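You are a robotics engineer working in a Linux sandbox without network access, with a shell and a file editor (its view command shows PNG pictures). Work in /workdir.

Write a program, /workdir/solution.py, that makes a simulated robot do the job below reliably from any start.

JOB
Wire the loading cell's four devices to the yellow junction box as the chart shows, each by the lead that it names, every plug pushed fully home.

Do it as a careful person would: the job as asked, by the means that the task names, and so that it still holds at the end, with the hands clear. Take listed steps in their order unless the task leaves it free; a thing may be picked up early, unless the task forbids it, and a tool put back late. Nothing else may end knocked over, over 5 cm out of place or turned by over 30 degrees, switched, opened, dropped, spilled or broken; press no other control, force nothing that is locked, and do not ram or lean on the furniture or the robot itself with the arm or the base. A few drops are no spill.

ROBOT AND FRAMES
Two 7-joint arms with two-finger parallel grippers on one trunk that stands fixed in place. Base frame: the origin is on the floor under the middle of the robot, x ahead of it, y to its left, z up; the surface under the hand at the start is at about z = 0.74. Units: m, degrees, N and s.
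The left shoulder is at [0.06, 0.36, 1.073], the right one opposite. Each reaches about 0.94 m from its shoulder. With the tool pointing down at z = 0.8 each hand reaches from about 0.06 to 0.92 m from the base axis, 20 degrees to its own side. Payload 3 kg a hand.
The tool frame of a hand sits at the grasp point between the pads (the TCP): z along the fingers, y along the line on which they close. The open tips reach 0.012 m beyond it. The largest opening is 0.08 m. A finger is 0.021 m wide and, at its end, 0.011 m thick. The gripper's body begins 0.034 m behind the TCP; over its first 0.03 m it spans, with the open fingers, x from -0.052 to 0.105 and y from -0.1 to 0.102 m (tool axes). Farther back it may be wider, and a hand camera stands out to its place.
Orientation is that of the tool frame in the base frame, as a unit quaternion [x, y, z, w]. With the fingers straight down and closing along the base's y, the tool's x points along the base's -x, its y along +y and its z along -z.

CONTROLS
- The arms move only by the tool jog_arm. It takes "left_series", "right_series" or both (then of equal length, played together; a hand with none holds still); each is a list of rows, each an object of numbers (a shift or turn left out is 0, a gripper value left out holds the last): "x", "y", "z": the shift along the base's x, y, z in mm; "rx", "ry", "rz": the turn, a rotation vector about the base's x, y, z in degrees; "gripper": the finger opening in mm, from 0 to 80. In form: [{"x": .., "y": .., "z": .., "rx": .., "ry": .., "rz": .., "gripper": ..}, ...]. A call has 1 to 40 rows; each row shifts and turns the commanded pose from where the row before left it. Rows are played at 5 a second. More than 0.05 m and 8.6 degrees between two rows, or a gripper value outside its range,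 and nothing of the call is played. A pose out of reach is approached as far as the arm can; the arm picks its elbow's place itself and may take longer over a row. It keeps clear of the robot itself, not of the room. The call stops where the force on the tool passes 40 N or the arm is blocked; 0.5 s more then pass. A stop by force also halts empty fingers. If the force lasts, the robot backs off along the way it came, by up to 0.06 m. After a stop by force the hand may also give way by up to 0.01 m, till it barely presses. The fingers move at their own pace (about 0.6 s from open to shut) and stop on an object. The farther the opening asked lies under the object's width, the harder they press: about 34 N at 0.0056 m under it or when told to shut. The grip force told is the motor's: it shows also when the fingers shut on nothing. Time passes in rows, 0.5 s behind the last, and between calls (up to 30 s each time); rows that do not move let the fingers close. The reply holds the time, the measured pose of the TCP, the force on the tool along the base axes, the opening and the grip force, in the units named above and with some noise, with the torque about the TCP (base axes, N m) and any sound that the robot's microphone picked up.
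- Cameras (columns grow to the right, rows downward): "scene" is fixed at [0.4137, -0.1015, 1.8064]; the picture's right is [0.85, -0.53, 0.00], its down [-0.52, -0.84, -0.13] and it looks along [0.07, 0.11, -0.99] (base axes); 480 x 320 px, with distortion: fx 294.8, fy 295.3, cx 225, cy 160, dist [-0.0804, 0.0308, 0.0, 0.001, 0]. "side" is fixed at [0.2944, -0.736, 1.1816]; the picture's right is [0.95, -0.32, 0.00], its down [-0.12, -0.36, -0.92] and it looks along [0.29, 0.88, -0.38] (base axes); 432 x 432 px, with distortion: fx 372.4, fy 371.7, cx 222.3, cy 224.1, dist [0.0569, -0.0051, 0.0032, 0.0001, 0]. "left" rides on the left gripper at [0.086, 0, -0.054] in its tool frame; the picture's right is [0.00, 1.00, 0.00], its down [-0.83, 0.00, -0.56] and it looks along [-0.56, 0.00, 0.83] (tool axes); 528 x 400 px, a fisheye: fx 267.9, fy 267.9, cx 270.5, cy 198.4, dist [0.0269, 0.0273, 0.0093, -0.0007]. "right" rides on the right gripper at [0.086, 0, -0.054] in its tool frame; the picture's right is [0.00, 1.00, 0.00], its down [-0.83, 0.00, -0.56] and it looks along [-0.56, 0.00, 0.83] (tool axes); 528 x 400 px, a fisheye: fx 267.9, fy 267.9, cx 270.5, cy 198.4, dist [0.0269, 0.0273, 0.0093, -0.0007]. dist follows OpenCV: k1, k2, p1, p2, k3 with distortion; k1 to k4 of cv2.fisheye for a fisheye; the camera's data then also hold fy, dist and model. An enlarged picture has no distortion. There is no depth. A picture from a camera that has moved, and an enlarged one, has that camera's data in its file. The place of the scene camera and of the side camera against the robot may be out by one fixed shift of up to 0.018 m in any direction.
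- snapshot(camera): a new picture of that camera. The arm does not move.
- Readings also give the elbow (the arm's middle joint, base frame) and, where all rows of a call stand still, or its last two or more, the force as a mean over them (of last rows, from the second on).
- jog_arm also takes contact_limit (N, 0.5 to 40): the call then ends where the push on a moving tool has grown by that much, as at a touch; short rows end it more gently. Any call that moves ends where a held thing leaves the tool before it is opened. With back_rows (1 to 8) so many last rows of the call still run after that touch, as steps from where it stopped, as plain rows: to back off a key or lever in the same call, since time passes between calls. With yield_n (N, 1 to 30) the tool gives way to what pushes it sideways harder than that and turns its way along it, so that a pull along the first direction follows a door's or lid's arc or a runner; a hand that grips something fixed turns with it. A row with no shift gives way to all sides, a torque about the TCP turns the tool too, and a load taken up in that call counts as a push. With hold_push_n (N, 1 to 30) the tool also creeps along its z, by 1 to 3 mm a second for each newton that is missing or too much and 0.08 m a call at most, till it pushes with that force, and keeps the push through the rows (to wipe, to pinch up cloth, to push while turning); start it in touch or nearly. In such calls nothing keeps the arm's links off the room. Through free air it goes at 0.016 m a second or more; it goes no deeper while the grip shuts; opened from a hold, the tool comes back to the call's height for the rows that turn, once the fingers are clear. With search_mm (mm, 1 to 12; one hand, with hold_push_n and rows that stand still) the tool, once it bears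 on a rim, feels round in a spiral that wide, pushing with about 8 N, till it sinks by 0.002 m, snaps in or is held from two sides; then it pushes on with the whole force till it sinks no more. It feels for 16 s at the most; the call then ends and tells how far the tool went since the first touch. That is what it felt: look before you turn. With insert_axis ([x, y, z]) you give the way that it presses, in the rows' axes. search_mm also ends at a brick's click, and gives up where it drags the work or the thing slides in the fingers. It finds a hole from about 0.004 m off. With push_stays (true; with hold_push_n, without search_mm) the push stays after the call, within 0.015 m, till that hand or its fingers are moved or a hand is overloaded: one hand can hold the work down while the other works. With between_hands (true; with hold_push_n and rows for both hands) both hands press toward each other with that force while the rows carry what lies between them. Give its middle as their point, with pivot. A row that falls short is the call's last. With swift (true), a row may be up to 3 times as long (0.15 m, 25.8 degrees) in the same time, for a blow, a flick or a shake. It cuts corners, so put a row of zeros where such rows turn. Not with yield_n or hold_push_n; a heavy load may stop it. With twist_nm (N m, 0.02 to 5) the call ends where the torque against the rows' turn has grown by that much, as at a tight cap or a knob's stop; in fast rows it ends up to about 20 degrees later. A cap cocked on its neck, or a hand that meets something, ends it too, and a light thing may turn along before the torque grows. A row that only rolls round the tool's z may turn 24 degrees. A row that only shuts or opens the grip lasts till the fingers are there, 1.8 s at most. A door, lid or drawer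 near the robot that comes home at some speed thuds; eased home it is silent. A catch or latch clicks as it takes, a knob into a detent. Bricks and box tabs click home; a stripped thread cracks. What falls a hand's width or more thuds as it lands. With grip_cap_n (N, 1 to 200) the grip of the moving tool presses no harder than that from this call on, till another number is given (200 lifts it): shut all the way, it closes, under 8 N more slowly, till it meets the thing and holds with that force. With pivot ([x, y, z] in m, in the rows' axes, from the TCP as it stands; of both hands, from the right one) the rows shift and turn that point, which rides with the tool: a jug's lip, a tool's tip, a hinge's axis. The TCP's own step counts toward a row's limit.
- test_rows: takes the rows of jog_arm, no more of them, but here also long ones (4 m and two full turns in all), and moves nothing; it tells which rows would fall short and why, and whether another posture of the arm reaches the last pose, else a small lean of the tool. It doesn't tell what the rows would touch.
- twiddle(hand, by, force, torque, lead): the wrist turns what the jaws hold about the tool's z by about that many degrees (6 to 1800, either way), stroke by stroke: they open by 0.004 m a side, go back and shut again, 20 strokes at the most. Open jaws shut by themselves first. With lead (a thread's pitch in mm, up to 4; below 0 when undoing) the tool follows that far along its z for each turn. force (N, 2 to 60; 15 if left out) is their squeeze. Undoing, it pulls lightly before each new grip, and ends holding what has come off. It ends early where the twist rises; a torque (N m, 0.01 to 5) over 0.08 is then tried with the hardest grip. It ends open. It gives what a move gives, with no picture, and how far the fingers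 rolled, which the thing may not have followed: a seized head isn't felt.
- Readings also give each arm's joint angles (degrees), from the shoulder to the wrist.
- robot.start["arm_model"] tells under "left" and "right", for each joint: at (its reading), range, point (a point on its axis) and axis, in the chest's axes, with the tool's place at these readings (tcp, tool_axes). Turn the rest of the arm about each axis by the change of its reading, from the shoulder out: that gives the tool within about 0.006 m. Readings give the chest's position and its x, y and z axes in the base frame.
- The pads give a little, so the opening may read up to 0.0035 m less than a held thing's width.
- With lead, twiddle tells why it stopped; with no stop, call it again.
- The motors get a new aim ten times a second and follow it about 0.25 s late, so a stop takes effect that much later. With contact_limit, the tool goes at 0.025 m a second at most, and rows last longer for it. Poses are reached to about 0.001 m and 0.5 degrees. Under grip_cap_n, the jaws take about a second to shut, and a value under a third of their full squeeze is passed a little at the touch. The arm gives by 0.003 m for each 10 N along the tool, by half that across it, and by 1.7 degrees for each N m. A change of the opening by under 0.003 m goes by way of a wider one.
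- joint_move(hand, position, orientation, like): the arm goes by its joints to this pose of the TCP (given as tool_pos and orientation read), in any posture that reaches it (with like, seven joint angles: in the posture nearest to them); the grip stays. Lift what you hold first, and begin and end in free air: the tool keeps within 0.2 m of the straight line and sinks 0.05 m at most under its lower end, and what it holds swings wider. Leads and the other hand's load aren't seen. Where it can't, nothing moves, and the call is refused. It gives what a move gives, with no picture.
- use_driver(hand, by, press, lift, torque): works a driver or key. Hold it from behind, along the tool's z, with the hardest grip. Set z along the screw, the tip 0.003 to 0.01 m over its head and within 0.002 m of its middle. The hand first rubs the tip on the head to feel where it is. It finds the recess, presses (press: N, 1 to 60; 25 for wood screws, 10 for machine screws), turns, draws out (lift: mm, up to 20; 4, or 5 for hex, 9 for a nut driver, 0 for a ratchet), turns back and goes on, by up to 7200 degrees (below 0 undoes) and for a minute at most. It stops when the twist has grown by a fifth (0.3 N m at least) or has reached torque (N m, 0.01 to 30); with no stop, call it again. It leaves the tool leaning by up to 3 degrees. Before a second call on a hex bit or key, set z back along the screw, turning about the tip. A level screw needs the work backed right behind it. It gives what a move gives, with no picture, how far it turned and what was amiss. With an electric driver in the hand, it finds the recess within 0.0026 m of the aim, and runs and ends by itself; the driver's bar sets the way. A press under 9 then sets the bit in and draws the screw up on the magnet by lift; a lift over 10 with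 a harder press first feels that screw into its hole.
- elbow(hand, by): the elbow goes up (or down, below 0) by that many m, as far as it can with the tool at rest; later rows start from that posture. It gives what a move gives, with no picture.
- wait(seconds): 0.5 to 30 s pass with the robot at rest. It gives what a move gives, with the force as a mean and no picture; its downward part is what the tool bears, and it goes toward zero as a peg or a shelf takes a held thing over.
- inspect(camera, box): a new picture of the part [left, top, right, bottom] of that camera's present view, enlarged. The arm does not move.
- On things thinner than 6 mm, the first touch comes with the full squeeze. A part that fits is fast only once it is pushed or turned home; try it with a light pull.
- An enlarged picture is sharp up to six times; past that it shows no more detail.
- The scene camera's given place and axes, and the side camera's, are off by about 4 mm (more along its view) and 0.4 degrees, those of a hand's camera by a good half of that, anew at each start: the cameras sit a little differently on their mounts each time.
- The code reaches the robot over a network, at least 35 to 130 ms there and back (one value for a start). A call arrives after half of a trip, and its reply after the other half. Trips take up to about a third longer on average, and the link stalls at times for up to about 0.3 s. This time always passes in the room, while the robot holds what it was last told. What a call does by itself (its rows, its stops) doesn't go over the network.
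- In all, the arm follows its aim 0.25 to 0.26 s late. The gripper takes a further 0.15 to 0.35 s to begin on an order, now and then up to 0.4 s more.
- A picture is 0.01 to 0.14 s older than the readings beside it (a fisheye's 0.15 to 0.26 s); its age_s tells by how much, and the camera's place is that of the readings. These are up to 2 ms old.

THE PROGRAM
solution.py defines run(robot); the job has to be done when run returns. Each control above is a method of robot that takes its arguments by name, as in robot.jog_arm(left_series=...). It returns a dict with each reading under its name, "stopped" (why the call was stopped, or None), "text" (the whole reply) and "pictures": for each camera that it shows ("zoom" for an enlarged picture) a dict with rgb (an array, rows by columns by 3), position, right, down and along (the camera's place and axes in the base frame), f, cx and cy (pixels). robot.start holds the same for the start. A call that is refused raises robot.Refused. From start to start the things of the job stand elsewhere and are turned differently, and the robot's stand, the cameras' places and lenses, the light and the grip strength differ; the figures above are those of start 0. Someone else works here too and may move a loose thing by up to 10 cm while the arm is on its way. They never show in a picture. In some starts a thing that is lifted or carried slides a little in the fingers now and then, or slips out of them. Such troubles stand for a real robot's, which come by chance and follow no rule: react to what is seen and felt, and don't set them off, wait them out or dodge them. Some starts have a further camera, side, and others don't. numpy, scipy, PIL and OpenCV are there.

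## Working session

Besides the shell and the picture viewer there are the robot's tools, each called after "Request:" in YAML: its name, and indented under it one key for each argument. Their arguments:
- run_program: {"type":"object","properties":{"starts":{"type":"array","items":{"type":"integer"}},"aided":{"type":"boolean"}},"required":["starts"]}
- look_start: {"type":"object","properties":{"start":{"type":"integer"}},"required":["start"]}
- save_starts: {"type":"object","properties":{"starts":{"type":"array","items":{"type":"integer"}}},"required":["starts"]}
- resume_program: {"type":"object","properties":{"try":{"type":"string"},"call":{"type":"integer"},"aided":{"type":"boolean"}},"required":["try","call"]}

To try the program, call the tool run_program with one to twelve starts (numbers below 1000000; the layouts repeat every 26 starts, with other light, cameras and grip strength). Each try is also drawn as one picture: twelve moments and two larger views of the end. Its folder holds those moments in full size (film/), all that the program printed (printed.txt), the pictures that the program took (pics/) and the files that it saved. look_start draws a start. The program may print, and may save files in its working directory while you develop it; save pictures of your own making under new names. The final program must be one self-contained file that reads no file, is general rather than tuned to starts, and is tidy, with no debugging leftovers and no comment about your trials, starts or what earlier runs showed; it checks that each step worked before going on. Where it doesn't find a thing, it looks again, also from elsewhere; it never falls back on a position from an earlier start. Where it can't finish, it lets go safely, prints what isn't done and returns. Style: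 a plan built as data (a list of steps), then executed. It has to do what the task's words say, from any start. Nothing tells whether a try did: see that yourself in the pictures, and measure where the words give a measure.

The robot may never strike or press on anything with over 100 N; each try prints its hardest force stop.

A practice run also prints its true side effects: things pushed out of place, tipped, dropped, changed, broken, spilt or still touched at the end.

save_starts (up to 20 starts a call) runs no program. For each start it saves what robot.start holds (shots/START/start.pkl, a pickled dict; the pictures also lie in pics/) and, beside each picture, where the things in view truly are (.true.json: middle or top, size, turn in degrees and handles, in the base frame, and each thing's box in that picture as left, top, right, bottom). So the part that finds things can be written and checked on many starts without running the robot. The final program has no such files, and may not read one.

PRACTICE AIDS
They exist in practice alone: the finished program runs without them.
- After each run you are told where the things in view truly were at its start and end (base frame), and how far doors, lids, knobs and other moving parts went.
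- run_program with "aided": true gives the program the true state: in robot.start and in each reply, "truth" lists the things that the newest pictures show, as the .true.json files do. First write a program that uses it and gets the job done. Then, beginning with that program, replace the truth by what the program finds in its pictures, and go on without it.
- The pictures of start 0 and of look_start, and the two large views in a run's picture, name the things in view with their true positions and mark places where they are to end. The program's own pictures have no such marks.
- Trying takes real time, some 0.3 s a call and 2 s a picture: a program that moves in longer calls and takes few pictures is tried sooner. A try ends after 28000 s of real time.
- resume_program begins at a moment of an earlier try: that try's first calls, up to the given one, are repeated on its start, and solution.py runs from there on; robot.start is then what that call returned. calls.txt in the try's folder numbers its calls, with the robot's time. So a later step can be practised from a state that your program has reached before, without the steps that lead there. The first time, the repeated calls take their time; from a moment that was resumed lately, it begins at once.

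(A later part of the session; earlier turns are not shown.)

```bash
cd /workdir && sed -n 1,560p core.py
```

```text
"""Wires the loading cell's four devices to the junction box as the wiring chart shows.

The hand cameras find the sockets, read the chart and map the leads. The job is then laid out as a list of
steps, one for each plug, and each step picks its plug, lines it up by sight, pushes it home and checks it.
Lengths are in m and angles in degrees unless a name says otherwise.
"""
import contextlib
import copy
import functools
import itertools
from collections import Counter
from dataclasses import dataclass

import cv2
import numpy as np
from scipy import ndimage
from scipy.optimize import least_squares
from scipy.spatial.transform import Rotation

HANDS = {"left": 1, "right": -1}
UP = np.array([0.0, 0.0, 1.0])
TABLE_Z = 0.74
FINGER_THICKNESS = 0.011

SOCKET_Z = TABLE_Z + 0.042
DISC_R = 0.0097
HOLE_R = 0.00325
PORT_PITCH = 0.042
PORTS = 6

# A plug's radius by the distance behind its nose: nut, barrel, shoulder and tail.
PROFILE = [(0.0, 0.0075), (0.010, 0.0075), (0.032, 0.0075), (0.034, 0.0062), (0.044, 0.0034)]
NUT_LENGTH, PLUG_LENGTH, PIN_LENGTH = 0.010, 0.044, 0.010
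CABLE_R, CABLE_LENGTH = 0.0022, 0.40
LEAD_LENGTH = CABLE_LENGTH + 2 * PLUG_LENGTH
LIE_Z = TABLE_Z + 0.0075

# Body colours as a share of a light grey beside them, in red, green and blue.
PAINTS = {"yellow": (1.15, 0.92, 0.12), "red": (1.0, 0.22, 0.2), "blue": (0.2, 0.42, 1.0),
          "green": (0.2, 0.7, 0.3), "black": (0.22, 0.22, 0.22), "grey": (0.7, 0.7, 0.72)}
DEVICES = {"blue": "pocket sensor", "red": "door switch", "grey": "gripper valve", "black": "signal beacon"}
LEADS = ("blue", "green", "yellow", "black")


class Setback(Exception):
    """A step did not work out; the message says how."""


def unit(v):
    v = np.asarray(v, float)
    return v / np.linalg.norm(v, axis=-1, keepdims=True)


def heading(yaw, pitch=0.0):
    """The unit vector with this bearing and this rise."""
    a, b = np.radians(yaw), np.radians(pitch)
    return np.array([np.cos(a) * np.cos(b), np.sin(a) * np.cos(b), np.sin(b)])


def bearing(v):
    return float(np.degrees(np.arctan2(v[1], v[0])))


def rise(v):
    return float(np.degrees(np.arctan2(v[2], np.hypot(v[0], v[1]))))


def apart(a, b):
    """The distance over the table between two places."""
    return float(np.hypot(a[0] - b[0], a[1] - b[1]))


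def wrap(angle):
    return (angle + 180.0) % 360.0 - 180.0


def grid(*values):
    return np.array(list(itertools.product(*values)), float)


def spread_out(points, gap):
    """The points, without those that lie within the gap of an earlier one."""
    kept = []
    while len(points):
        kept.append(points[0])
        points = points[np.linalg.norm(points - points[0], axis=1) > gap]
    return kept


def stance(yaw=0.0, lean=0.0):
    """The tool pointing down with its camera facing along yaw, and leaning back by lean."""
    return Rotation.from_euler("yz", [180.0 - lean, yaw], degrees=True)


def paint_of(ratio, names):
    """The name of the paint nearest to a colour that is given as a share of light grey."""
    def feature(c):
        c = np.asarray(c, float) + 0.05
        return np.r_[3.0 * c / c.sum(), 0.6 * np.log(c.max())]
    return min(names, key=lambda n: np.linalg.norm(feature(ratio) - feature(PAINTS[n])))


# ---------------------------------------------------------------- pictures

class View:
    """An enlarged, undistorted picture with its camera's pose, put right by the mount's known error."""

    def __init__(self, picture, mount=None):
        self.rgb = np.asarray(picture["rgb"], np.float32)
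        self.f, self.centre = float(picture["f"]), np.array([picture["cx"], picture["cy"]], float)
        self.told_place = np.array(picture["position"], float)
        self.told_axes = Rotation.from_matrix(np.array([picture[k] for k in ("right", "down", "along")]).T).as_matrix()
        self.correct(np.zeros(6) if mount is None else mount)

    def correct(self, mount):
        """mount: the camera's true shift (m) and turn (rad) in its own axes."""
        self.place = self.told_place + self.told_axes @ mount[:3]
        self.axes = self.told_axes @ Rotation.from_rotvec(mount[3:]).as_matrix()

    def moved(self, turn, shift):
        other = copy.copy(self)
        other.place, other.axes = turn.apply(self.place) + shift, turn.as_matrix() @ self.axes
        return other

    def project(self, points):
        q = (np.asarray(points, float) - self.place) @ self.axes
        return q[..., :2] / np.maximum(q[..., 2:], 1e-4) * self.f + self.centre

    def depth(self, points):
        return (np.asarray(points, float) - self.place) @ self.axes[:, 2]

    def rays(self, pixels):
        xy = (np.asarray(pixels, float) - self.centre) / self.f
        return np.concatenate([xy, np.ones_like(xy[..., :1])], -1) @ self.axes.T

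    def on_plane(self, pixels, point, normal):
        rays = self.rays(pixels)
        return self.place + rays * (np.dot(point - self.place, normal) / (rays @ normal))[..., None]

    def holds(self, points, margin=0.0):
        uv = self.project(points)
        limit = np.array(self.rgb.shape[1::-1]) - 1 - margin
        return np.all((uv >= margin) & (uv <= limit), -1) & (self.depth(points) > 0.01)

    def sample(self, pixels, image=None):
        """Colours at a two-dimensional array of pixel places."""
        pixels = np.asarray(pixels, np.float32)
        return cv2.remap(self.rgb if image is None else image, pixels[..., 0], pixels[..., 1], cv2.INTER_LINEAR,
                         borderMode=cv2.BORDER_REPLICATE)

    def colours(self, points):
        return self.sample(self.project(points))


def peak_offset(values):
    """For each row of values, the column of its highest value, to a fraction."""
    k = np.clip(values.argmax(1), 1, values.shape[1] - 2)
    a, b, c = (values[np.arange(len(k)), k + d] for d in (-1, 0, 1))
    return k + np.clip(0.5 * (a - c) / np.minimum(a - 2 * b + c, -1e-6), -0.5, 0.5)


# ---------------------------------------------------------------- sockets

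@dataclass
class Socket:
    name: str
    paint: str
    centre: np.ndarray
    yaw: float = 0.0

    @property
    def axis(self):
        """The way in."""
        return heading(self.yaw)

    def ring(self, radii, count, centre=None):
        """Points on the face round the hole: count bearings by the given radii."""
        a = np.linspace(0, 2 * np.pi, count, endpoint=False)
        spokes = np.outer(np.cos(a), heading(self.yaw + 90)) + np.outer(np.sin(a), UP)
        return (self.centre if centre is None else centre) + spokes[:, None] * np.asarray(radii)[None, :, None]


def disc_scores(view, centres, yaw, rim=0.63 * DISC_R):
    """How much the picture looks like a dark hole in a plain light disc at each of a grid of centres."""
    grey = cv2.GaussianBlur(view.rgb.mean(2), (0, 0), 0.6)
    probe = Socket("", "", np.zeros(3), yaw)
    hole = np.mean([view.sample(view.project(centres + d), grey) for d in probe.ring([0.4 * HOLE_R], 4)[:, 0]], 0)
    disc = np.array([view.sample(view.project(centres + d), grey) for d in probe.ring([rim], 10)[:, 0]])
    low, high = disc.min(0), disc.max(0)
    return (low - hole - (high - low)) / (high + 10.0) * view.holds(centres, 8)


def face_colour(view, socket):
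    """The colour beside and below a disc as a share of the disc's own, and how much it varies there."""
    disc = np.median(view.colours(socket.ring([0.63 * DISC_R], 16))[:, 0], 0) + 1.0
    beside = view.colours(socket.ring([1.35 * DISC_R], 16))[[0, 8, 9, 10, 11, 12, 13, 14, 15], 0] / disc
    colour = np.median(beside, 0)
    return colour, float(np.abs(beside - colour).max(1).mean())


def spot_sockets(view):
    """All likely sockets in a view from afar, as (score, socket)."""
    xs, ys = np.arange(0.45, 1.0, 0.001), np.arange(-0.65, 0.65, 0.001)
    centres = np.stack(np.broadcast_arrays(xs[:, None], ys[None, :], SOCKET_Z), -1)
    score = disc_scores(view, centres, 0.0)
    spots = []
    for i, j in zip(*np.nonzero((score == ndimage.maximum_filter(score, 15)) & (score > 0.08))):
        socket = Socket("", "", centres[i, j].copy())
        colour, spread = face_colour(view, socket)
        if spread < 0.1 and colour.min() < 0.88:
            socket.paint = paint_of(colour, list(DEVICES) + ["yellow"])
            spots.append((float(score[i, j]), socket))
    return sorted(spots, key=lambda spot: -spot[0])


def find_sockets(views):
    """The box's ports, counted from its left end, and the devices' sockets, as far as the views show them."""
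    spots = sorted((spot for view in views for spot in spot_sockets(view)), key=lambda spot: -spot[0])
    yellow = np.array([socket.centre for _, socket in spots if socket.paint == "yellow"])
    ports = np.array([yellow[np.linalg.norm(yellow - p, axis=1) < PORT_PITCH / 2].mean(0)
                      for p in spread_out(yellow, 0.6 * PORT_PITCH)])
    steps, rows = PORT_PITCH * (np.arange(PORTS) - (PORTS - 1) / 2), []
    for a, b in itertools.permutations(ports, 2):
        row = (a + b) / 2 + np.outer(steps, unit(b - a))
        if a[1] > b[1]:
            rows.append((np.linalg.norm(row[:, None] - ports, axis=2).min(1).max(), row))
    misfit, row = min(rows, key=lambda option: option[0], default=(np.inf, None))
    if misfit > 0.4 * PORT_PITCH:
        return {}
    yaw = bearing(row[0] - row[-1]) - 90
    found = {f"port {k + 1}": Socket(f"port {k + 1}", "yellow", p, yaw) for k, p in enumerate(row)}
    for _, socket in spots:
        name = DEVICES.get(socket.paint)
        if name and name not in found and abs((socket.centre - row.mean(0)) @ heading(yaw)) < 0.07:
            found[name] = Socket(name, socket.paint, socket.centre, yaw)
    return found


def trace_rim(view, socket, radius, doubt=0.008):
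    """The middle of the socket's disc or hole and points on its rim, sought within doubt of where it is expected.

    Both lie on the socket's face. None if it is not seen.
    """
    steps = np.arange(-doubt, doubt, 0.0004)
    centres = socket.centre + steps[:, None, None] * UP + steps[None, :, None] * heading(socket.yaw + 90)
    score = disc_scores(view, centres, socket.yaw, min(0.63 * DISC_R, 1.5 * radius))
    if score.max() < 0.15:
        return None
    centre = centres[score > 0.7 * score.max()].mean(0)
    radii = radius + np.linspace(-1, 1, 29) * min(0.0025, 0.5 * radius)
    spokes = socket.ring([1.0], 36, np.zeros(3))[:, 0]
    for _ in range(2):
        rings = socket.ring(radii, 36, centre)
        if not view.holds(rings, 1).all():
            return None
        colours = view.colours(rings)
        contrast = np.median(colours[:, :4], (0, 1)) - np.median(colours[:, -4:], (0, 1))
        fall = -ndimage.gaussian_filter1d(colours @ unit(contrast), 2.0, 1, order=1, mode="nearest")
        reach = np.interp(peak_offset(fall), np.arange(len(radii)), radii)
        rim = centre + spokes * reach[:, None]
        good = fall.max(1) > 0.4 * np.median(fall.max(1))
        terms = np.c_[spokes @ heading(socket.yaw + 90), spokes[:, 2], np.ones(36)]
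        for tolerance in (0.0012, 0.0006):
            fit = np.linalg.lstsq(terms[good], reach[good], rcond=None)[0]
            good &= np.abs(terms @ fit - reach) < tolerance
        if good.sum() < 24:
            return None
        centre = centre + fit[0] * heading(socket.yaw + 90) + fit[1] * UP
    return centre, rim[good]


def adjust_sockets(sockets, sightings):
    """Fits the sockets and both cameras' mount errors to (hand, view, socket name, rim pixels) sightings.

    Returns the mount errors. The ports share one face; a device's face is drawn weakly toward that bearing.
    """
    names, hands = list(sockets), list(HANDS)
    start = np.array([s.centre for s in sockets.values()])
    is_port = np.array([s.paint == "yellow" for s in sockets.values()])
    views = {id(view): (hand, view) for hand, view, _, _ in sightings}

    def unpack(x):
        mounts = dict(zip(hands, x[:12].reshape(2, 6) * ([0.0025] * 3 + [0.004] * 3)))
        each = x[13:].reshape(-1, 4)
        centres = start + each[:, :3] * 0.02
        row = bearing(centres[is_port][0] - centres[is_port][-1]) - 90
        for hand, view in views.values():
            view.correct(mounts[hand])
        return mounts, DISC_R + x[12] * 0.0003, centres, row + each[:, 3] * np.where(is_port, 0.0, 2.0)

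    def misfit(x):
        _, radius, centres, yaws = unpack(x)
        errors = [x]
        for _, view, name, rim in sightings:
            k = names.index(name)
            spokes = view.on_plane(rim, centres[k], heading(yaws[k])) - centres[k]
            scale = min(1.0, view.f / view.depth(centres[k]) / 1500.0)
            errors.append((np.linalg.norm(spokes, axis=1) - radius) * scale / 0.0002)
        return np.concatenate(errors)

    fit = least_squares(misfit, np.zeros(13 + 4 * len(names)))
    mounts, _, centres, yaws = unpack(fit.x)
    for socket, centre, yaw in zip(sockets.values(), centres, yaws):
        socket.centre, socket.yaw = centre, float(yaw)
    return mounts


# ---------------------------------------------------------------- the chart

def glyph(ink):
    """The largest mark in a patch of ink, stretched to a fixed size for comparing."""
    labels, _ = ndimage.label(ink > 0.5 * ink.max())
    box = ndimage.find_objects(labels)[np.bincount(labels.ravel())[1:].argmax()]
    shape = cv2.GaussianBlur(cv2.resize(ink[box], (20, 28), interpolation=cv2.INTER_AREA), (0, 0), 1.2)
    return unit((shape - shape.mean()).ravel())


def read_digit(ink):
    """The port number that the ink shows, or None if it is not clear."""
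    likeness = np.zeros(PORTS)
    for k, font, stroke in itertools.product(range(PORTS), (cv2.FONT_HERSHEY_SIMPLEX, cv2.FONT_HERSHEY_DUPLEX), (9, 14)):
        drawn = cv2.putText(np.zeros((120, 100), np.uint8), str(k + 1), (15, 95), font, 3.0, 255, stroke)
        likeness[k] = max(likeness[k], glyph(drawn.astype(np.float32)) @ glyph(ink))
    second, best = np.sort(likeness)[-2:]
    return int(likeness.argmax()) + 1 if best > 0.5 and best - second > 0.05 else None


def port_squares(view):
    """The middles of the chart's yellow squares in pixels, from its top row on. The picture is upside down."""
    red, green, blue = np.moveaxis(view.rgb, 2, 0)
    yellow = ndimage.binary_fill_holes((blue < 0.5 * green) & (green > 0.62 * red) & (red > green) & (red > 50))
    disk = cv2.getStructuringElement(cv2.MORPH_ELLIPSE, (int(0.037 * view.f) | 1,) * 2)
    solid = cv2.morphologyEx(yellow.astype(np.uint8), cv2.MORPH_OPEN, disk)
    _, _, stats, centres = cv2.connectedComponentsWithStats(solid, connectivity=4)
    squares = [centre for centre, (x, _, w, h, area) in zip(centres[1:], stats[1:])
               if 0.65 < w / h < 1.6 and area > 0.6 * w * h and 0 < x < solid.shape[1] - w]
    for column in map(np.array, itertools.combinations(sorted(squares, key=lambda c: -c[1]), len(DEVICES))):
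        gaps = np.diff(column, axis=0)
        if np.abs(gaps - gaps.mean(0)).max() < 0.2 * np.linalg.norm(gaps.mean(0)):
            return column
    return None


def read_row(view, square, down):
    """The device, the lead and the port of the chart's row that ends in this square; down leads to the next row."""
    lines = grid(np.arange(-0.2, 0.21, 0.025), np.radians(np.arange(-30, 30, 0.5)))
    ways = np.c_[np.cos(lines[:, 1]), np.sin(lines[:, 1])] * np.linalg.norm(down)
    rays = view.sample(square + lines[:, :1, None] * down + ways[:, None] * np.linspace(0.6, 2.9, 40)[:, None])
    paper = np.percentile(rays, 70, axis=(0, 1)) + 1.0
    inked = np.percentile(1 - (rays / paper).min(2), 10, axis=1)
    on_line = inked >= 0.85 * inked.max()
    lead, left = paint_of(np.median(rays[on_line], (0, 1)) / paper, LEADS), ways[on_line].mean(0)

    def patch(across, along):
        return view.sample(square + np.reshape(across, (-1, 1, 1)) * down + np.reshape(along, (1, -1, 1)) * left) / paper

    along = np.arange(2.0, 6.5, 0.05)
    labelled = ndimage.maximum_filter1d(patch([-0.3, 0.28], along).min(2).max(0), 11) < 0.85
    if inked.max() < 0.3 or not labelled.any():
        return None
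    margins = patch([-0.3, -0.25, 0.23, 0.28], along[labelled.argmax()] + np.linspace(0.1, 0.8, 15))
    device = DEVICES[paint_of(np.median(margins, (0, 1)), DEVICES)]

    field = patch(np.linspace(-0.4, 0.4, 48), np.linspace(0.33, -0.33, 40))[..., 0].astype(np.float32)
    port = read_digit(np.maximum(np.percentile(field, 80) - field, 1e-3))
    return port and (device, lead, f"port {port}")


def read_chart(view):
    """The lead that belongs in each socket, or None if the view does not show the whole chart clearly."""
    squares = port_squares(view)
    if squares is None:
        return None
    rows = [read_row(view, square, down) for square, down in zip(squares, np.gradient(squares, axis=0))]
    if not all(rows) or any(len(set(column)) < len(rows) for column in zip(*rows)):
        return None
    return {socket: lead for device, lead, port in rows for socket in (device, port)}


# ---------------------------------------------------------------- plugs

@dataclass(eq=False)
class Plug:
    """A plug's pose: nose is the middle of the nut's front face, and axis points along the pin."""
    lead: str
    nose: np.ndarray
    axis: np.ndarray
    score: float = 0.0

    @property
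    def yaw(self):
        return bearing(self.axis)

    @property
    def middle(self):
        return self.nose - 0.021 * self.axis

    @property
    def tail(self):
        return self.nose - PLUG_LENGTH * self.axis

    @property
    def raised(self):
        """Whether it is up at the height of the sockets."""
        return self.nose[2] > TABLE_Z + 0.03

    def moved(self, turn, shift):
        return Plug(self.lead, turn.apply(self.nose) + shift, turn.apply(self.axis), self.score)

    def nudged(self, x):
        """Shifted along, across and over its axis (m) and turned about its barrel in yaw and pitch."""
        side = heading(self.yaw + 90)
        over = heading(self.yaw, rise(self.axis) + 90)
        axis = unit(self.axis + np.tan(np.radians(x[3])) * side + np.tan(np.radians(x[4])) * over)
        middle = self.middle + x[0] * self.axis + x[1] * side + x[2] * over
        return Plug(self.lead, middle + 0.021 * axis, axis, self.score)


def plug_contours(plug, eye, gripped):
    """Points on the plug's rims and flanks as seen from the eye, with each one's tangent.

    Their number does not depend on the pose, so the same points can be followed while the pose is fitted.
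    Of a gripped plug, the parts that lie against the pads are left out.
    """
    back = -plug.axis
    behind = (eye - plug.nose) @ back
    toward = eye - plug.nose - behind * back
    distance, toward = np.linalg.norm(toward), unit(toward)
    aside = np.cross(back, toward)

    def spokes(angles):
        return np.outer(np.cos(angles), toward) + np.outer(np.sin(angles), aside)

    points, tangents = [], []
    shoulder = np.r_[-55:56:10, 125:236:10] if gripped else np.r_[-175:176:10]
    for (s, radius), degrees in ((PROFILE[0], np.r_[-54:55:6]), (PROFILE[1], np.r_[-54:55:6]),
                                 (PROFILE[2], shoulder), (PROFILE[4], np.r_[-120:121:20])):
        points.append(plug.nose + s * back + radius * spokes(np.radians(degrees)))
        tangents.append(spokes(np.radians(degrees + 90)))
    for (s0, r0), (s1, r1) in () if gripped else (PROFILE[1:3], PROFILE[3:5]):
        slope = (r0 - r1) / (s1 - s0)
        limb = np.arccos(np.clip((r0 - (behind - s0) * slope) / distance, -1, 1))
        for spoke in spokes(np.array([limb, -limb])):
            a, b = plug.nose + s0 * back + r0 * spoke, plug.nose + s1 * back + r1 * spoke
            points.append(np.linspace(a, b, 12)[1:-1])
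            tangents.append(np.tile(unit(b - a), (10, 1)))
    return np.vstack(points), np.vstack(tangents)


def in_plain_sight(plug, eye, points):
    """Which of the points on the plug are hidden neither by the plug nor by the start of its cable."""
    way = points[:, None] + unit(eye - points)[:, None] * np.linspace(0.002, 0.06, 20)[None, :, None]
    s = (plug.nose - way) @ plug.axis
    off = np.linalg.norm(way - plug.nose + s[..., None] * plug.axis, axis=2)
    radius = np.interp(s, *np.array(PROFILE + [(PLUG_LENGTH + 1e-4, 1.3 * CABLE_R)]).T, left=0)
    return np.all(off > radius - 0.00005, 1)


def fit_plug(view, guess, spread, starts, gripped=False):
    """Fits the plug's outline to the picture's edges.

    spread: how far the guess may be off, in the order of Plug.nudged. starts: nudges to begin from.
    The score of the result is the share of the outline that lies on an edge.
    """
    blur = max(1.0, 0.00014 * view.f / view.depth(guess.middle))
    tones = cv2.GaussianBlur(np.log(view.rgb + 15.0), (0, 0), blur)
    slopes = [cv2.Sobel(tones, cv2.CV_32F, *d, scale=blur / 8) for d in ((1, 0), (0, 1))]
    spread = np.asarray(spread, float)

    def outline(x):
        plug = guess.nudged(x)
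        points, tangents = plug_contours(plug, view.place, gripped)
        uv = view.project(points)
        along = unit(view.project(points + 1e-4 * tangents) - uv)
        return uv, along[:, ::-1] * [1, -1], in_plain_sight(plug, view.place, points) & view.holds(points, 3)

    def edges(uv, normals, offsets):
        """How sharp an edge that runs with the outline lies at each offset from each of its points."""
        pixels = uv[:, None] + normals[:, None] * offsets[None, :, None]
        gx, gy = (view.sample(pixels, slope) for slope in slopes)
        nx, ny = normals[:, 0, None, None], normals[:, 1, None, None]
        across, along = np.linalg.norm(gx * nx + gy * ny, axis=2), np.linalg.norm(gx * ny - gy * nx, axis=2)
        return np.maximum(across - 0.5 * along, 0)

    def merit(x, slack):
        uv, normals, shown = outline(x)
        sharp = edges(uv, normals, np.linspace(-slack, slack, 5) * blur).max(1)
        return float((sharp / (sharp + 0.04))[shown].sum() / (0.7 * shown.sum() + 0.25 * len(shown)))

    def refine(x):
        for reach in (6, 4, 2.5, 2.5):
            uv, normals, shown = outline(x)
            offsets = np.linspace(-reach, reach, 29) * blur
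            sharp = edges(uv, normals, offsets)
            found = np.interp(peak_offset(sharp * np.exp(-0.7 * (offsets / offsets[-1]) ** 2)), np.arange(29), offsets)
            trust = shown * sharp.max(1) / (sharp.max(1) + 0.04)
            nearby = [plug_contours(guess.nudged(x + 0.01 * d), view.place, gripped)[0] for d in np.diag(spread)]
            effect = 100 * ((view.project(nearby) - uv) * normals).sum(2).T
            step = np.zeros(5)
            for scale in (0.6 * reach, 0.4 * reach, 0.3 * reach):
                weight = trust / (1 + ((found - effect @ step) / (scale * blur)) ** 2) ** 2 / blur ** 2
                step = np.linalg.solve(effect.T @ (effect * weight[:, None]) + np.eye(5),
                                       effect.T @ (found * weight) - x / spread)
            x = x + step * spread
        return x

    def doubt(x):
        return 0.004 * np.sum((x / spread) ** 2)

    ranked = sorted((np.asarray(x, float) for x in starts), key=lambda x: doubt(x) - merit(x, 3.0))
    best = max(map(refine, [np.zeros(5)] + ranked[:8]), key=lambda x: merit(x, 0.7) - doubt(x))
    plug = guess.nudged(best)
    plug.score = merit(best, 0.7)
    return plug


def fit_lying(view, guess, doubt):
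    """Fits a plug that lies on the table within doubt of the guess."""
    starts = grid(np.arange(-1.3, 0.71, 0.1) * doubt, np.arange(-0.45, 0.46, 0.15) * doubt, [0], (-6, 0, 6), [0])
    return fit_plug(view, guess, [0.5 * doubt, 0.25 * doubt, 0.0008, 4, 2], starts)


def fit_gripped(view, guess):
    """Fits a plug between the pads, which stand upright in the view's frame; it may have slid or tipped there."""
    starts = grid([0], np.arange(-0.004, 0.0041, 0.001), np.arange(-0.006, 0.0041, 0.0007), [0], (-5, 0, 5))
    plug = fit_plug(view, guess, [0.002, 0.003, 0.002, 0.7, 2], starts, True)
    if plug.score > 0.68:
        return plug
    starts = grid(np.arange(-0.009, 0.0091, 0.003), [(plug.nose - guess.nose)[1]], np.arange(-0.009, 0.0051, 0.001),
                  [0], np.arange(-24, 25, 6))
    return max(plug, fit_plug(view, guess, [0.005, 0.003, 0.004, 0.7, 10], starts, True), key=lambda p: p.score)


def fit_seated(view, socket, lead):
    """Fits the plug in a socket; it may stand proud of it, or hang from it by its pin."""
    poses = grid(np.arange(-0.002, 0.0101, 0.001), (-0.0012, 0, 0.0012), (-4, 0, 4), (0, 10, 20))
    starts = [(-gap, aside - 0.024 * np.radians(yaw), -0.024 * np.radians(droop), yaw, droop)
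              for gap, aside, yaw, droop in poses]
    return fit_plug(view, Plug(lead, socket.centre, socket.axis), [0.005, 0.002, 0.003, 3, 6], starts)


def seat_gap(view, socket, plug):
    """How far a plug stands off its socket: its nut's back rim is measured against the upper rim of the socket's disc."""
    centres = socket.centre + grid(*[np.arange(-0.004, 0.0041, 0.0002)] * 2) @ [UP, heading(socket.yaw + 90)]
    arc = socket.ring(DISC_R + np.array([-0.0006, 0.0004, 0.0011]), 32, np.zeros(3))[:17]
    inner, outer, beyond = (np.log(view.colours(centres[:, None] + ring).min(2) + 15.0) for ring in arc.swapaxes(0, 1))
    score = np.sqrt(np.maximum(inner - outer - np.abs(outer - beyond), 0)).mean(1)
    over = PROFILE[1][1] * UP
    top = centres[score >= 0.97 * score.max()].mean(0) + over
    rim = view.on_plane(view.project(plug.nose - NUT_LENGTH * plug.axis + over), top, UP)
    return float((top - rim) @ socket.axis) - NUT_LENGTH


# ---------------------------------------------------------------- room for the hand

@dataclass
class Block:
    """An upright box that stands on the table, given in the axes of the socket that it belongs to."""
    socket: Socket
    near: float
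```

```bash
cd /workdir && sed -n 560,1090p core.py
```

```text
    near: float
    far: float
    half_width: float
    height: float

    def distance(self, points):
        offset = points - self.socket.centre
        depth, aside = offset @ self.socket.axis, offset @ heading(self.socket.yaw + 90)
        out = np.stack([np.maximum(self.near - depth, depth - self.far), np.abs(aside) - self.half_width,
                        points[..., 2] - TABLE_Z - self.height], -1)
        return np.linalg.norm(np.maximum(out, 0), axis=-1) + np.minimum(out.max(-1), 0)

    def corners(self):
        axes = np.array([self.socket.axis, heading(self.socket.yaw + 90), UP])
        foot = np.r_[self.socket.centre[:2], TABLE_Z]
        return foot + grid((self.near, self.far), (-self.half_width, self.half_width), (0, self.height)) @ axes


def blocks_of(socket, wired):
    """What stands at a socket: its fixture, and its plug with the stiff start of the cable if it is wired."""
    if socket.paint == "yellow":
        blocks = [Block(socket, 0.0, 0.08, 0.04, 0.085)]
    else:
        blocks = [Block(socket, 0.0, 0.06, 0.032, 0.095), Block(socket, 0.004, 0.06, 0.025, 0.145)]
    return blocks + [Block(socket, -PLUG_LENGTH - 0.004, 0.0, 0.0075, 0.05)] * wired


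def box_edges(*spans):
    """Points along the edges of a box with these spans in x, y and z."""
    lines = []
    for k in range(3):
        run = np.linspace(*spans[k], int((spans[k][1] - spans[k][0]) / 0.008) + 2)
        lines += itertools.product(*(run if j == k else spans[j] for j in range(3)))
    return np.array(lines)


HAND_BODY = np.vstack([box_edges((-0.032, 0.032), (-0.102, 0.102), (-0.11, -0.034)),
                       box_edges((-0.052, -0.028), (-0.016, 0.016), (-0.084, -0.044)),
                       box_edges((0.07, 0.094), (-0.022, 0.022), (-0.08, -0.047)),
                       box_edges((0.094, 0.113), (-0.022, 0.022), (-0.09, -0.06))])


def clearance(blocks, place, turn, opening):
    """How far the hand at this pose stays from the blocks."""
    tip, root = opening / 2 + FINGER_THICKNESS, opening / 2 + 0.024
    points = np.vstack([HAND_BODY, box_edges((-0.0105, 0.0105), (-tip, tip), (-0.01, 0.012)),
                        box_edges((-0.0105, 0.0105), (-root, root), (-0.034, -0.02))])
    points = place + turn.apply(points)
    return min(float(block.distance(points).min()) for block in blocks)


# ---------------------------------------------------------------- leads on the table

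MARK_PITCH = 0.005


def hidden_by(view, blocks):
    """The pixels in which the blocks or the camera's own open fingers may stand."""
    rows, columns = np.indices(view.rgb.shape[:2])
    aside, down = np.abs(columns - view.centre[0]) / view.f, (rows - view.centre[1]) / view.f
    hidden = (((down > 0.27) & (aside > 0.28)) | (down > 0.55)).astype(np.uint8)
    for block in blocks:
        corners = block.corners()
        if view.depth(corners).min() > 0.01:
            cv2.fillConvexPoly(hidden, cv2.convexHull(view.project(corners).round().astype(np.int32)), 1)
    return cv2.dilate(hidden, np.ones((5, 5), np.uint8))


class TableMap:
    """A stretch of the table seen from straight above: which lead covers each cell, and the plugs that lie there."""

    def __init__(self, view, low, high, cell, blocks):
        self.view, self.low, self.cell = view, np.array(low[:2], float), cell
        xs, ys = (np.arange(low[k], high[k], cell) for k in (0, 1))
        points = np.stack(np.broadcast_arrays(xs[:, None], ys[None, :], LIE_Z), -1)
        pixels = view.project(points)
        self.seen = view.holds(points, 1) & (view.sample(pixels, hidden_by(view, blocks)) == 0)
        self.shade = self.against_table(view.sample(pixels) + 1.0)
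        red, green, blue = np.moveaxis(self.shade / (self.shade.sum(2, keepdims=True) + 0.15), 2, 0)
        found = {"blue": (blue - red > 0.17) & (blue - green > 0.05),
                 "green": green - np.maximum(red, blue) > 0.09,
                 "yellow": (green - blue > 0.13) & (red - blue > 0.16) & (red < 1.45 * green)}
        coloured, tone = np.any(list(found.values()), 0), self.shade.max(2)
        plain = self.seen & ~self.grown(coloured, 0.001) & (red - blue < 0.14)
        shadowed = self.grown(self.grown(coloured, 0.004, cv2.MORPH_OPEN), 0.011)
        found["black"] = plain & (tone < np.where(shadowed, 0.36, 0.45))
        self.leads = {lead: self.grown(mask & self.seen, 0.0016, cv2.MORPH_CLOSE) for lead, mask in found.items()}
        glossy = self.grown(plain & (tone < 0.48), 0.0032, cv2.MORPH_CLOSE) & plain & (tone < 0.85)
        self.plugs = distinct([plug for lead, mask in {**self.leads, "black": glossy}.items()
                               for plug in self.find_plugs(lead, mask)])
        for plug in self.plugs:
            ends = (plug.nose - np.outer([0.028, -0.003], plug.axis))[:, :2]
            pixels = ((ends - self.low) / cell).round().astype(int)[:, ::-1].tolist()
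            cv2.line(self.leads[plug.lead].view(np.uint8), *pixels, 1, int(0.012 / cell))

    def grown(self, mask, radius, operation=cv2.MORPH_DILATE):
        disk = cv2.getStructuringElement(cv2.MORPH_ELLIPSE, (2 * round(radius / self.cell) + 1,) * 2)
        return cv2.morphologyEx(mask.astype(np.uint8), operation, disk) > 0

    def against_table(self, rgb):
        """Every cell's colour as a share of the bare table's there. What lies off the table counts as unseen."""
        if self.seen.sum() < 100:
            return np.ones_like(rgb)
        hue = rgb / rgb.sum(2, keepdims=True)
        level = np.median(rgb[self.seen])
        cast = np.median(hue[self.seen & (rgb.mean(2) > 0.5 * level)], 0)
        bare = self.seen & (np.abs(hue - cast).max(2) < 0.04) & (rgb.mean(2) > 0.4 * level)
        for k in (0, 1):
            seen, count = self.seen.sum(k), bare.sum(k)
            off = ndimage.binary_opening((count < 0.3 * seen) & (seen * self.cell > 0.1), np.ones(int(0.025 / self.cell)))
            stretches, _ = ndimage.label(~off)
            self.seen &= np.expand_dims(stretches == np.bincount(stretches, count * ~off).argmax(), k)
        bare &= self.seen
        balanced = rgb / (3 * cast)
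        grey = balanced.mean(2)
        for _ in range(2):
            weight = bare.astype(np.float32)
            total, count = (cv2.GaussianBlur(a, (0, 0), 0.012 / self.cell) for a in (grey * weight, weight))
            light = (total + 0.001 * level) / (count + 0.001)
            bare &= grey > 0.7 * light
        return balanced / light[..., None]

    def at(self, layer, points):
        """A layer's values under the points; 0 outside the map."""
        index = (np.asarray(points)[..., :2] - self.low) / self.cell
        return ndimage.map_coordinates(layer, np.moveaxis(index, -1, 0), output=np.float32, order=1)

    def places(self, mask):
        return self.low + np.argwhere(mask) * self.cell

    def likely(self, lead, mask):
        """How likely each cell is to hold the lead: it may also run under another one, or out of sight."""
        covered = np.any([other for name, other in self.leads.items() if name != lead], 0) | ~self.seen
        return np.where(mask, 1.0, 0.4 * covered).astype(np.float32)

    def shows(self, lead, place):
        return self.at(self.leads[lead], [place])[0] > 0.25

    def cable(self, lead, start, count):
        """Further marks along a lead's cable, so many at most, as far as it can be followed."""
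        bends, likely = np.arange(-45, 46, 3), self.likely(lead, self.leads[lead])
        marks, shown, place, yaw = [], 0, start.place, start.yaw
        while len(marks) < min(count, shown + 12):
            ways = heading(yaw + bends, 0 * bends).T
            cover = self.at(likely, place + ways[:, None] * np.arange(0.003, 0.019, 0.0015)[:, None]).mean(1)
            if cover.max() < 0.25:
                break
            weight = np.maximum(cover - 0.75 * cover.max(), 0)
            yaw = wrap(yaw + bends @ weight / weight.sum())
            place = place + MARK_PITCH * heading(yaw)
            marks.append(Mark(self, place, yaw))
            if self.shows(lead, place):
                shown = len(marks)
        return marks[:shown]

    def in_the_way(self, hold):
        """The leads that lie across a held plug or where the fingers would come down, each with its area in mm2."""
        half = hold.opening / 2 + FINGER_THICKNESS + 0.001
        steps = grid(np.arange(-0.011, 0.0121, 0.001), np.arange(-half, half, 0.001))
        points = hold.place + steps @ [heading(hold.yaw), heading(hold.yaw + 90)]
        beside = np.abs(steps[:, 1]) > hold.opening / 2 + 0.003
        spine = grid(np.arange(-0.065, 0, 0.001), np.arange(-0.0015, 0.002, 0.001))
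        upon = hold.plug.nose + spine @ [hold.plug.axis, heading(hold.plug.yaw + 90)]
        others = points if hold.on_cable else np.vstack([points, upon])
        areas = {lead: self.at(mask, points[beside] if lead == hold.plug.lead else others).sum()
                 for lead, mask in self.leads.items()}
        return {lead: area for lead, area in areas.items() if area > 10}

    def best_straddle(self, hold):
        """The spot and the bearing near a hold on a cable where the fingers have most room on both sides of it."""
        own, any_lead = self.leads[hold.plug.lead], np.any(list(self.leads.values()), 0)
        room = np.minimum(ndimage.distance_transform_edt(~any_lead) * self.cell, 0.005)
        along, inner = np.arange(-0.0105, 0.011, 0.001), np.arange(-0.5, 0.51, 0.05) * hold.opening
        outer = hold.opening / 2 + np.linspace(0, FINGER_THICKNESS, 12)
        options = []
        for aside, twist in grid(np.arange(-0.012, 0.0121, 0.001), np.arange(-18, 19, 6)):
            spot, axes = hold.place + aside * heading(hold.yaw + 90), [heading(hold.yaw + twist + a) for a in (0, 90)]
            under, between = (spot + grid(along, across) @ axes for across in (np.r_[-outer, outer], inner))
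            caught, foreign = (self.at(mask, between).reshape(len(along), -1).max(1).mean()
                               for mask in (own, any_lead & ~own))
            merit = (1000 * np.percentile(self.at(room, under), 1) - 10 * self.at(any_lead, under).mean()
                     + 10 * caught - 4 * foreign - 0.03 * abs(twist) - 50 * abs(aside))
            options.append((merit, spot, hold.yaw + twist))
        return max(options, key=lambda option: option[0])[1:]

    def litter(self, plug):
        """The share of the table round this pose of a plug that other leads cover or that is not seen."""
        steps = grid(np.arange(-0.075, 0.02, 0.002), np.arange(-0.036, 0.037, 0.002))
        points = plug.nose + steps @ [plug.axis, heading(plug.yaw + 90)]
        free = self.seen & ~np.any([mask for lead, mask in self.leads.items() if lead != plug.lead], 0)
        return 1 - np.average(self.at(free, points), weights=0.045 - np.abs(steps[:, 1]))

    def find_plugs(self, lead, mask):
        """The places where the mask has the shape of a plug."""
        likely = self.likely(lead, mask)
        bulky = ndimage.uniform_filter(mask.astype(np.float32), int(0.011 / self.cell) | 1) > 0.68
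        labels, count = ndimage.label(bulky)
        along, across = np.meshgrid(np.arange(-0.056, 0.0101, 0.002), np.arange(-0.012, 0.0121, 0.0015))
        radius = np.interp(-along, *np.array(PROFILE[1:] + [(PLUG_LENGTH + 1e-4, CABLE_R)]).T)
        inside = (np.abs(across) < radius - 0.0005) & (along < -NUT_LENGTH)
        outside = (np.abs(across) > radius + 0.0015) | (along > -NUT_LENGTH + 0.002)
        nut = (np.abs(across) < 0.006) & (along > -NUT_LENGTH + 0.002) & (along < 0.004)
        weight = inside / inside.sum() - 0.7 * outside / outside.sum() - 0.3 * nut / nut.sum()

        def best_at(spot, yaws, shifts):
            c, s = (f(np.radians(yaws))[:, None, None, None] for f in (np.cos, np.sin))
            u, v = along + 0.022 + shifts[:, 0, None, None], across + shifts[:, 1, None, None]
            score = (self.at(likely, spot + np.stack([u * c - v * s, u * s + v * c], -1)) * weight).sum((2, 3))
            i, j = np.unravel_index(score.argmax(), score.shape)
            nose = np.r_[spot, LIE_Z] + heading(yaws[i]) * (0.022 + shifts[j, 0]) + heading(yaws[i] + 90) * shifts[j, 1]
            return Plug(lead, nose, heading(yaws[i]), float(score[i, j]))

        def refined(rough):
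            return best_at(rough.nose[:2] - 0.022 * rough.axis[:2], rough.yaw + np.arange(-9.0, 10, 3),
                           grid(np.arange(-0.003, 0.0031, 0.001), np.arange(-0.002, 0.0021, 0.0007)))

        def cable_from(place, yaw):
            bends = np.arange(-24.0, 25, 3)
            rays = place + heading(yaw + bends, 0 * bends).T[:, None] * np.arange(0.012, 0.034, 0.002)[:, None]
            return self.at(likely, rays).mean(1).max()

        def sense(plug):
            """The plug's score, and more if the cable leaves it at the tail rather than at the nut."""
            nut = plug.nose - NUT_LENGTH * plug.axis
            return plug.score + 0.4 * (cable_from(plug.tail, plug.yaw + 180) - cable_from(nut, plug.yaw))

        found, shifts = [], grid(np.arange(-0.009, 0.01, 0.003), (-0.003, 0, 0.003))
        for label in range(1, count + 1):
            cells = self.places(labels == label)
            for spot in spread_out(cells[np.argsort(np.linalg.norm(cells - cells.mean(0), axis=1))], 0.014)[:4]:
                rough = best_at(spot, np.arange(0.0, 360, 12), shifts)
                if rough.score > 0.35:
                    opposite = best_at(spot, rough.yaw + np.arange(156.0, 205, 12), shifts)
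                    found.append(max(refined(rough), refined(opposite), key=sense))
        return [plug for plug in found
                if plug.score > 0.6 and self.at(self.seen, [plug.nose, plug.middle, plug.tail]).min() > 0.5]


@dataclass
class Mark:
    """A place on a cable, the way that the cable runs there, and the map that shows it."""
    table: TableMap
    place: np.ndarray
    yaw: float


def lies_over(marks, others):
    """Above 0 if the first of two leads shows where their marks meet, below 0 if the second does."""
    def colour(mark, place):
        return np.array([mark.table.at(tone, [place])[0] for tone in np.moveaxis(mark.table.shade, 2, 0)])

    meetings = [colour(a, (a.place + b.place) / 2) for a in marks for b in others
                if a.table is b.table and apart(a.place, b.place) < 0.8 * MARK_PITCH]
    if not meetings:
        return 0.0
    first, second = (np.median([colour(mark, mark.place) for mark in lead], 0) for lead in (marks, others))
    return float(np.sum((meetings - (first + second) / 2) @ (first - second)))


def distinct(plugs):
    """The plugs, the clearest first, without second sightings of the same one."""
    kept = []
    for plug in sorted(plugs, key=lambda plug: -plug.score):
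        offsets = [(plug.middle - other.middle, other.axis) for other in kept]
        if all(abs(d @ axis) > 0.03 or np.linalg.norm(d - (d @ axis) * axis) > 0.011 for d, axis in offsets):
            kept.append(plug)
    return kept


# ---------------------------------------------------------------- arms

ELBOW_OUT = (75.0, 55.0, -55.0, 125.0, 60.0, 40.0, 50.0)


class Arm:
    """One arm with its camera. Rows are steps from its aim: the pose last asked, or the one where it came to rest."""

    def __init__(self, robot, side):
        self.robot, self.side = robot, side
        self.reply = robot.start
        self.aim, self.aim_turn = self.place, self.turn
        self.mount = np.zeros(6)
        self.held, self.heard_pop = None, False
        self.lens = robot.start["pictures"][side]
        camera = View(self.lens)
        self.eye = self.turn.inv().apply(camera.place - self.place)
        self.eye_axes = self.turn.inv().as_matrix() @ camera.axes
        model = robot.start["arm_model"][side]
        shoulder, elbow, wrist = (np.array(model["point"][k]) for k in (0, 3, 5))
        self.shoulder = shoulder + robot.start["chest position"]
        self.length = np.linalg.norm(elbow - shoulder) + np.linalg.norm(wrist - elbow)
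        self.wrist_offset = np.linalg.norm(wrist - model["tcp"])

    def read(self, name):
        return self.reply[f"{self.side}_{name}"]

    @property
    def place(self):
        return np.array(self.read("tool_pos"), float)

    @property
    def turn(self):
        return Rotation.from_quat(self.read("orientation"))

    @property
    def shoulder_wound(self):
        """Whether the shoulder stands so that reaching on would wind its first joint toward its limit."""
        first, second = self.read("joint angles")[:2]
        return abs(first) > 88 and second < 0

    def spare_reach(self, place, turn):
        """How much farther the wrist could go from the shoulder at this pose."""
        return self.length - np.linalg.norm(place - turn.apply([0, 0, self.wrist_offset]) - self.shoulder)

    def within_reach(self, place, turn):
        """The pose, drawn toward the shoulder as far as it has to be."""
        while self.spare_reach(place, turn) < 0.025:
            place = place + 0.005 * heading(bearing(self.shoulder - place))
        return place, turn

    def rows(self, poses, step):
        """Rows that lead through the poses, each a place and a turn, in steps no longer than this."""
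        rows, place, turn, turn_step = [], self.aim, self.aim_turn, min(8.0, 400 * step)
        for next_place, next_turn in poses:
            shift, swing = np.asarray(next_place) - place, (next_turn * turn.inv()).as_rotvec(degrees=True)
            count = int(np.ceil(max(np.linalg.norm(shift) / step, np.linalg.norm(swing) / turn_step, 1e-6)))
            values = np.r_[shift * 1000, swing] / count
            rows += [dict(zip(("x", "y", "z", "rx", "ry", "rz"), map(float, values))) for _ in range(count)]
            place, turn = np.asarray(next_place, float), next_turn
        return rows

    def take(self, reply, place, turn, rested):
        """Notes the reply to a move toward this pose and tells whether the tool got there."""
        self.reply = reply
        arrived = (not reply["stopped"] and np.linalg.norm(self.place - place) < 0.01
                   and (self.turn * turn.inv()).magnitude() < 0.06)
        self.aim, self.aim_turn = (np.array(place, float), turn) if arrived and not rested else (self.place, self.turn)
        return arrived

    def jog(self, **arguments):
        reply = self.robot.jog_arm(**arguments)
        self.heard_pop |= "pop" in str(reply.get("heard"))
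        return reply

    def follow(self, poses, **options):
        return travel({self: poses}, **options)

    def move(self, place, turn=None, **options):
        return self.follow([(place, self.aim_turn if turn is None else turn)], **options)

    def grip(self, opening):
        self.reply = self.jog(**{f"{self.side}_series": [{"gripper": opening * 1000}, {"x": 0.0}]})

    def set_elbow(self, drop=0.0):
        """Raises the elbow as far as it goes, then lowers it by this share of its height over the shoulder."""
        self.take(self.robot.elbow(hand=self.side, by=0.3), self.aim, self.aim_turn, True)
        if drop:
            by = -drop * max(self.read("elbow")[2] - self.shoulder[2], 0.1)
            self.take(self.robot.elbow(hand=self.side, by=float(by)), self.aim, self.aim_turn, True)

    def set_posture(self, place, turn, like):
        """Goes to a pose high in free air by the joints, in the posture nearest to these angles, if it can."""
        with contextlib.suppress(self.robot.Refused):
            reply = self.robot.joint_move(hand=self.side, position=place.tolist(),
                                          orientation=turn.as_quat().tolist(), like=list(like))
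            self.take(reply, place, turn, True)

    def straighten(self, place, turn):
        """Brings the arm back to its plain posture at this high pose, also if its joints are wound up."""
        joints = self.read("joint angles")
        if joints[5] < 0 or abs(joints[0]) > 120:
            self.set_posture(place, turn, self.robot.start[f"{self.side}_joint angles"])
        elif abs(self.read("joint angles")[4]) > 15:
            self.set_elbow()

    def heard(self, sound):
        return sound in str(self.reply.get("heard"))

    def reaches(self, poses):
        rows = self.rows(poses, 0.04)[:40]
        return not any("fall short" in key for key in self.robot.test_rows(**{f"{self.side}_series": rows}))

    def viewpoint(self, target, distance, yaw, lean, off_axis=0.0):
        """The pose from which the camera has the target that far away, off_axis short of its middle."""
        turn = stance(yaw, lean)
        sight = self.eye_axes @ [0.0, -np.sin(np.radians(off_axis)), np.cos(np.radians(off_axis))]
        return np.asarray(target) - turn.apply(self.eye + sight * distance), turn

    def look(self, target, radius):
        """An enlarged picture of what lies within radius of the target."""
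        axes = self.turn.as_matrix() @ self.eye_axes
        q = (np.asarray(target) - self.place - self.turn.apply(self.eye)) @ axes
        half = radius / np.linalg.norm(q) * (1 + (q[0] ** 2 + q[1] ** 2) / q[2] ** 2)
        corners = np.array([[[q[0] / q[2] + i * half, q[1] / q[2] + j * half, 1.0]] for i in (-1, 1) for j in (-1, 1)])
        lens = self.lens
        matrix = np.array([[lens["f"], 0, lens["cx"]], [0, lens["fy"], lens["cy"]], [0, 0, 1.0]])
        uv = cv2.fisheye.projectPoints(corners, np.zeros(3), np.zeros(3), matrix, np.array(lens["dist"], float))[0]
        uv = np.clip(uv.reshape(2, 2, 2), 0, lens["rgb"].shape[1::-1])
        box = [uv[0, :, 0].max(), uv[:, 0, 1].max(), uv[1, :, 0].min(), uv[:, 1, 1].min()]
        reply = self.robot.inspect(camera=self.side, box=[int(round(v)) for v in box])
        return View(reply["pictures"]["zoom"], self.mount)


def travel(paths, opening=None, step=0.04, rest=0, **options):
    """Moves each arm through its poses, all at once, and rests for some rows; tells whether all arrived."""
    series = {arm: arm.rows(poses, step) for arm, poses in paths.items()}
    count = max(map(len, series.values())) + rest
    for rows in series.values():
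        rows += [{"x": 0.0} for _ in range(count - len(rows))]
        if opening is not None:
            rows[0]["gripper"] = opening * 1000
    jog = next(iter(paths)).jog
    for k in range(0, count, 40):
        reply = jog(**{f"{arm.side}_series": rows[k:k + 40] for arm, rows in series.items()}, **options)
        if reply["stopped"]:
            break
    return all([arm.take(reply, *poses[-1], rest > 0) for arm, poses in paths.items()])


# ---------------------------------------------------------------- ways to hold a plug

# How far behind a plug's nose the TCP stands, by the tool's lean. The more it leans, the more room a fixture has.
GRIP_BACK = {14: 0.026, 22: 0.0315}
RELEASE_OPENING = 0.022


def grip_height(lean):
    """The height of the TCP at which the fingertips' lowest corner is just off the table."""
    return TABLE_Z + 0.001 + 0.012 * np.cos(np.radians(lean)) + 0.0105 * np.sin(np.radians(lean))


def well_held(lead, lean):
    """A plug in the tool's frame, as a hold with this lean takes it off the table."""
    level = Plug(lead, np.array([GRIP_BACK[lean], 0, LIE_Z - grip_height(lean)]), heading(0))
    return level.moved(stance(0, lean).inv(), 0)


def strain(arm, place, turn):
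    """The cost of a pose for how near it is to the end of the arm's reach; endless beyond that."""
    spare = arm.spare_reach(place, turn)
    return 10 * max(0.06 - spare, 0) if spare > 0.02 else np.inf


@dataclass(eq=False)
class Hold:
    """A grip on a plug or on the cable behind it. plug is how it will lie once the fingers have shut."""
    arm: Arm
    plug: Plug
    back: float
    yaw: float
    lean: float
    opening: float
    cost: float
    crowd: dict = None

    def crowding(self, moved=frozenset()):
        """The cost of the leads that are in the way, unless they will have moved."""
        areas = [area for lead, area in self.crowd.items() if lead not in moved]
        return CROWD_COST * bool(areas) + 0.02 * sum(areas)

    @property
    def place(self):
        return np.r_[(self.plug.nose - self.back * self.plug.axis)[:2], grip_height(self.lean)]

    @property
    def turn(self):
        return stance(self.yaw, self.lean)

    @property
    def held(self):
        """The plug in the tool's frame."""
        return self.plug.moved(self.turn.inv(), -self.turn.inv().apply(self.place))

    @property
    def on_cable(self):
        return self.back > PLUG_LENGTH


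def hold_at(arm, lead, spot, yaw, back, lean, opening, cost, reverse=False):
    plug = Plug(lead, np.r_[spot[:2], LIE_Z] + back * heading(yaw), heading(yaw))
    hold = Hold(arm, plug, back, wrap(yaw + 180 * reverse), lean, opening, cost)
    outward = HANDS[arm.side] * (hold.yaw - bearing(hold.place - arm.shoulder))
    hold.cost += strain(arm, hold.place, hold.turn) + 0.03 * max(abs(hold.yaw) - 90, 0) + 0.06 * max(outward - 95, 0)
    return hold


def plug_holds(arm, plug):
    """Holds on the plug's barrel. Fingers that are twisted against the plug swing it round as they shut."""
    return [hold_at(arm, plug.lead, plug.nose - back * plug.axis, plug.yaw + twist, back, lean,
                    0.023 + 0.0004 * abs(twist), 0.05 * abs(twist))
            for lean, back in GRIP_BACK.items() for twist in (0, -10, 10, -20, 20) if plug.score > 0]


def cable_holds(arms, lead, spot, yaw, back, doubt):
    """Holds on a cable at a spot that lies so far behind its plug's nose, from either side."""
    return [hold_at(arm, lead, spot, yaw, back, lean, 0.016, 0.3 + 16 * back + doubt + reverse, reverse)
            for arm in arms for lean in (0, 20) for reverse in (False, True)]


@dataclass
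class Way:
    """A stance in which an arm can push a plug into a socket, unless one of the blockers is wired."""
    arm: Arm
    lean: float
    roll: Rotation
    turn: Rotation
    blockers: set
    cost: float


def ways_into(socket, sockets, arms):
    """An arm gains reach by rolling its hand about the plug toward its own shoulder."""
    ways = []
    for arm, lean, angle in itertools.product(arms, GRIP_BACK, (0, 10, 19, 27)):
        roll = Rotation.from_rotvec(-HANDS[arm.side] * angle * socket.axis, degrees=True)
        turn = roll * stance(socket.yaw, lean)
        place = socket.centre - turn.apply(well_held("", lean).nose)
        low = place - 0.03 * socket.axis - 0.01 * roll.apply(UP)
        cost = 0.01 * lean + 0.04 * angle + strain(arm, place, turn)
        if cost < np.inf and all(clearance(blocks_of(other, False), place, turn, RELEASE_OPENING) > 0.002 for other in sockets):
            blockers = {other.name for other in sockets if other is not socket and
                        min(clearance(blocks_of(other, True), p, turn, RELEASE_OPENING) for p in (place, low)) < 0.002}
            ways.append(Way(arm, lean, roll, turn, blockers, cost))
    return ways


# ---------------------------------------------------------------- looking at the cell

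# From where the hands look for the sockets: x, y to each one's own side, z and the lean.
LOOKOUTS = ((0.45, 0.21, 1.05, 20), (0.38, 0.28, 1.03, 25), (0.50, 0.15, 1.00, 15))
# From where the cameras map the table: back from the row of sockets, and aside from its middle.
```

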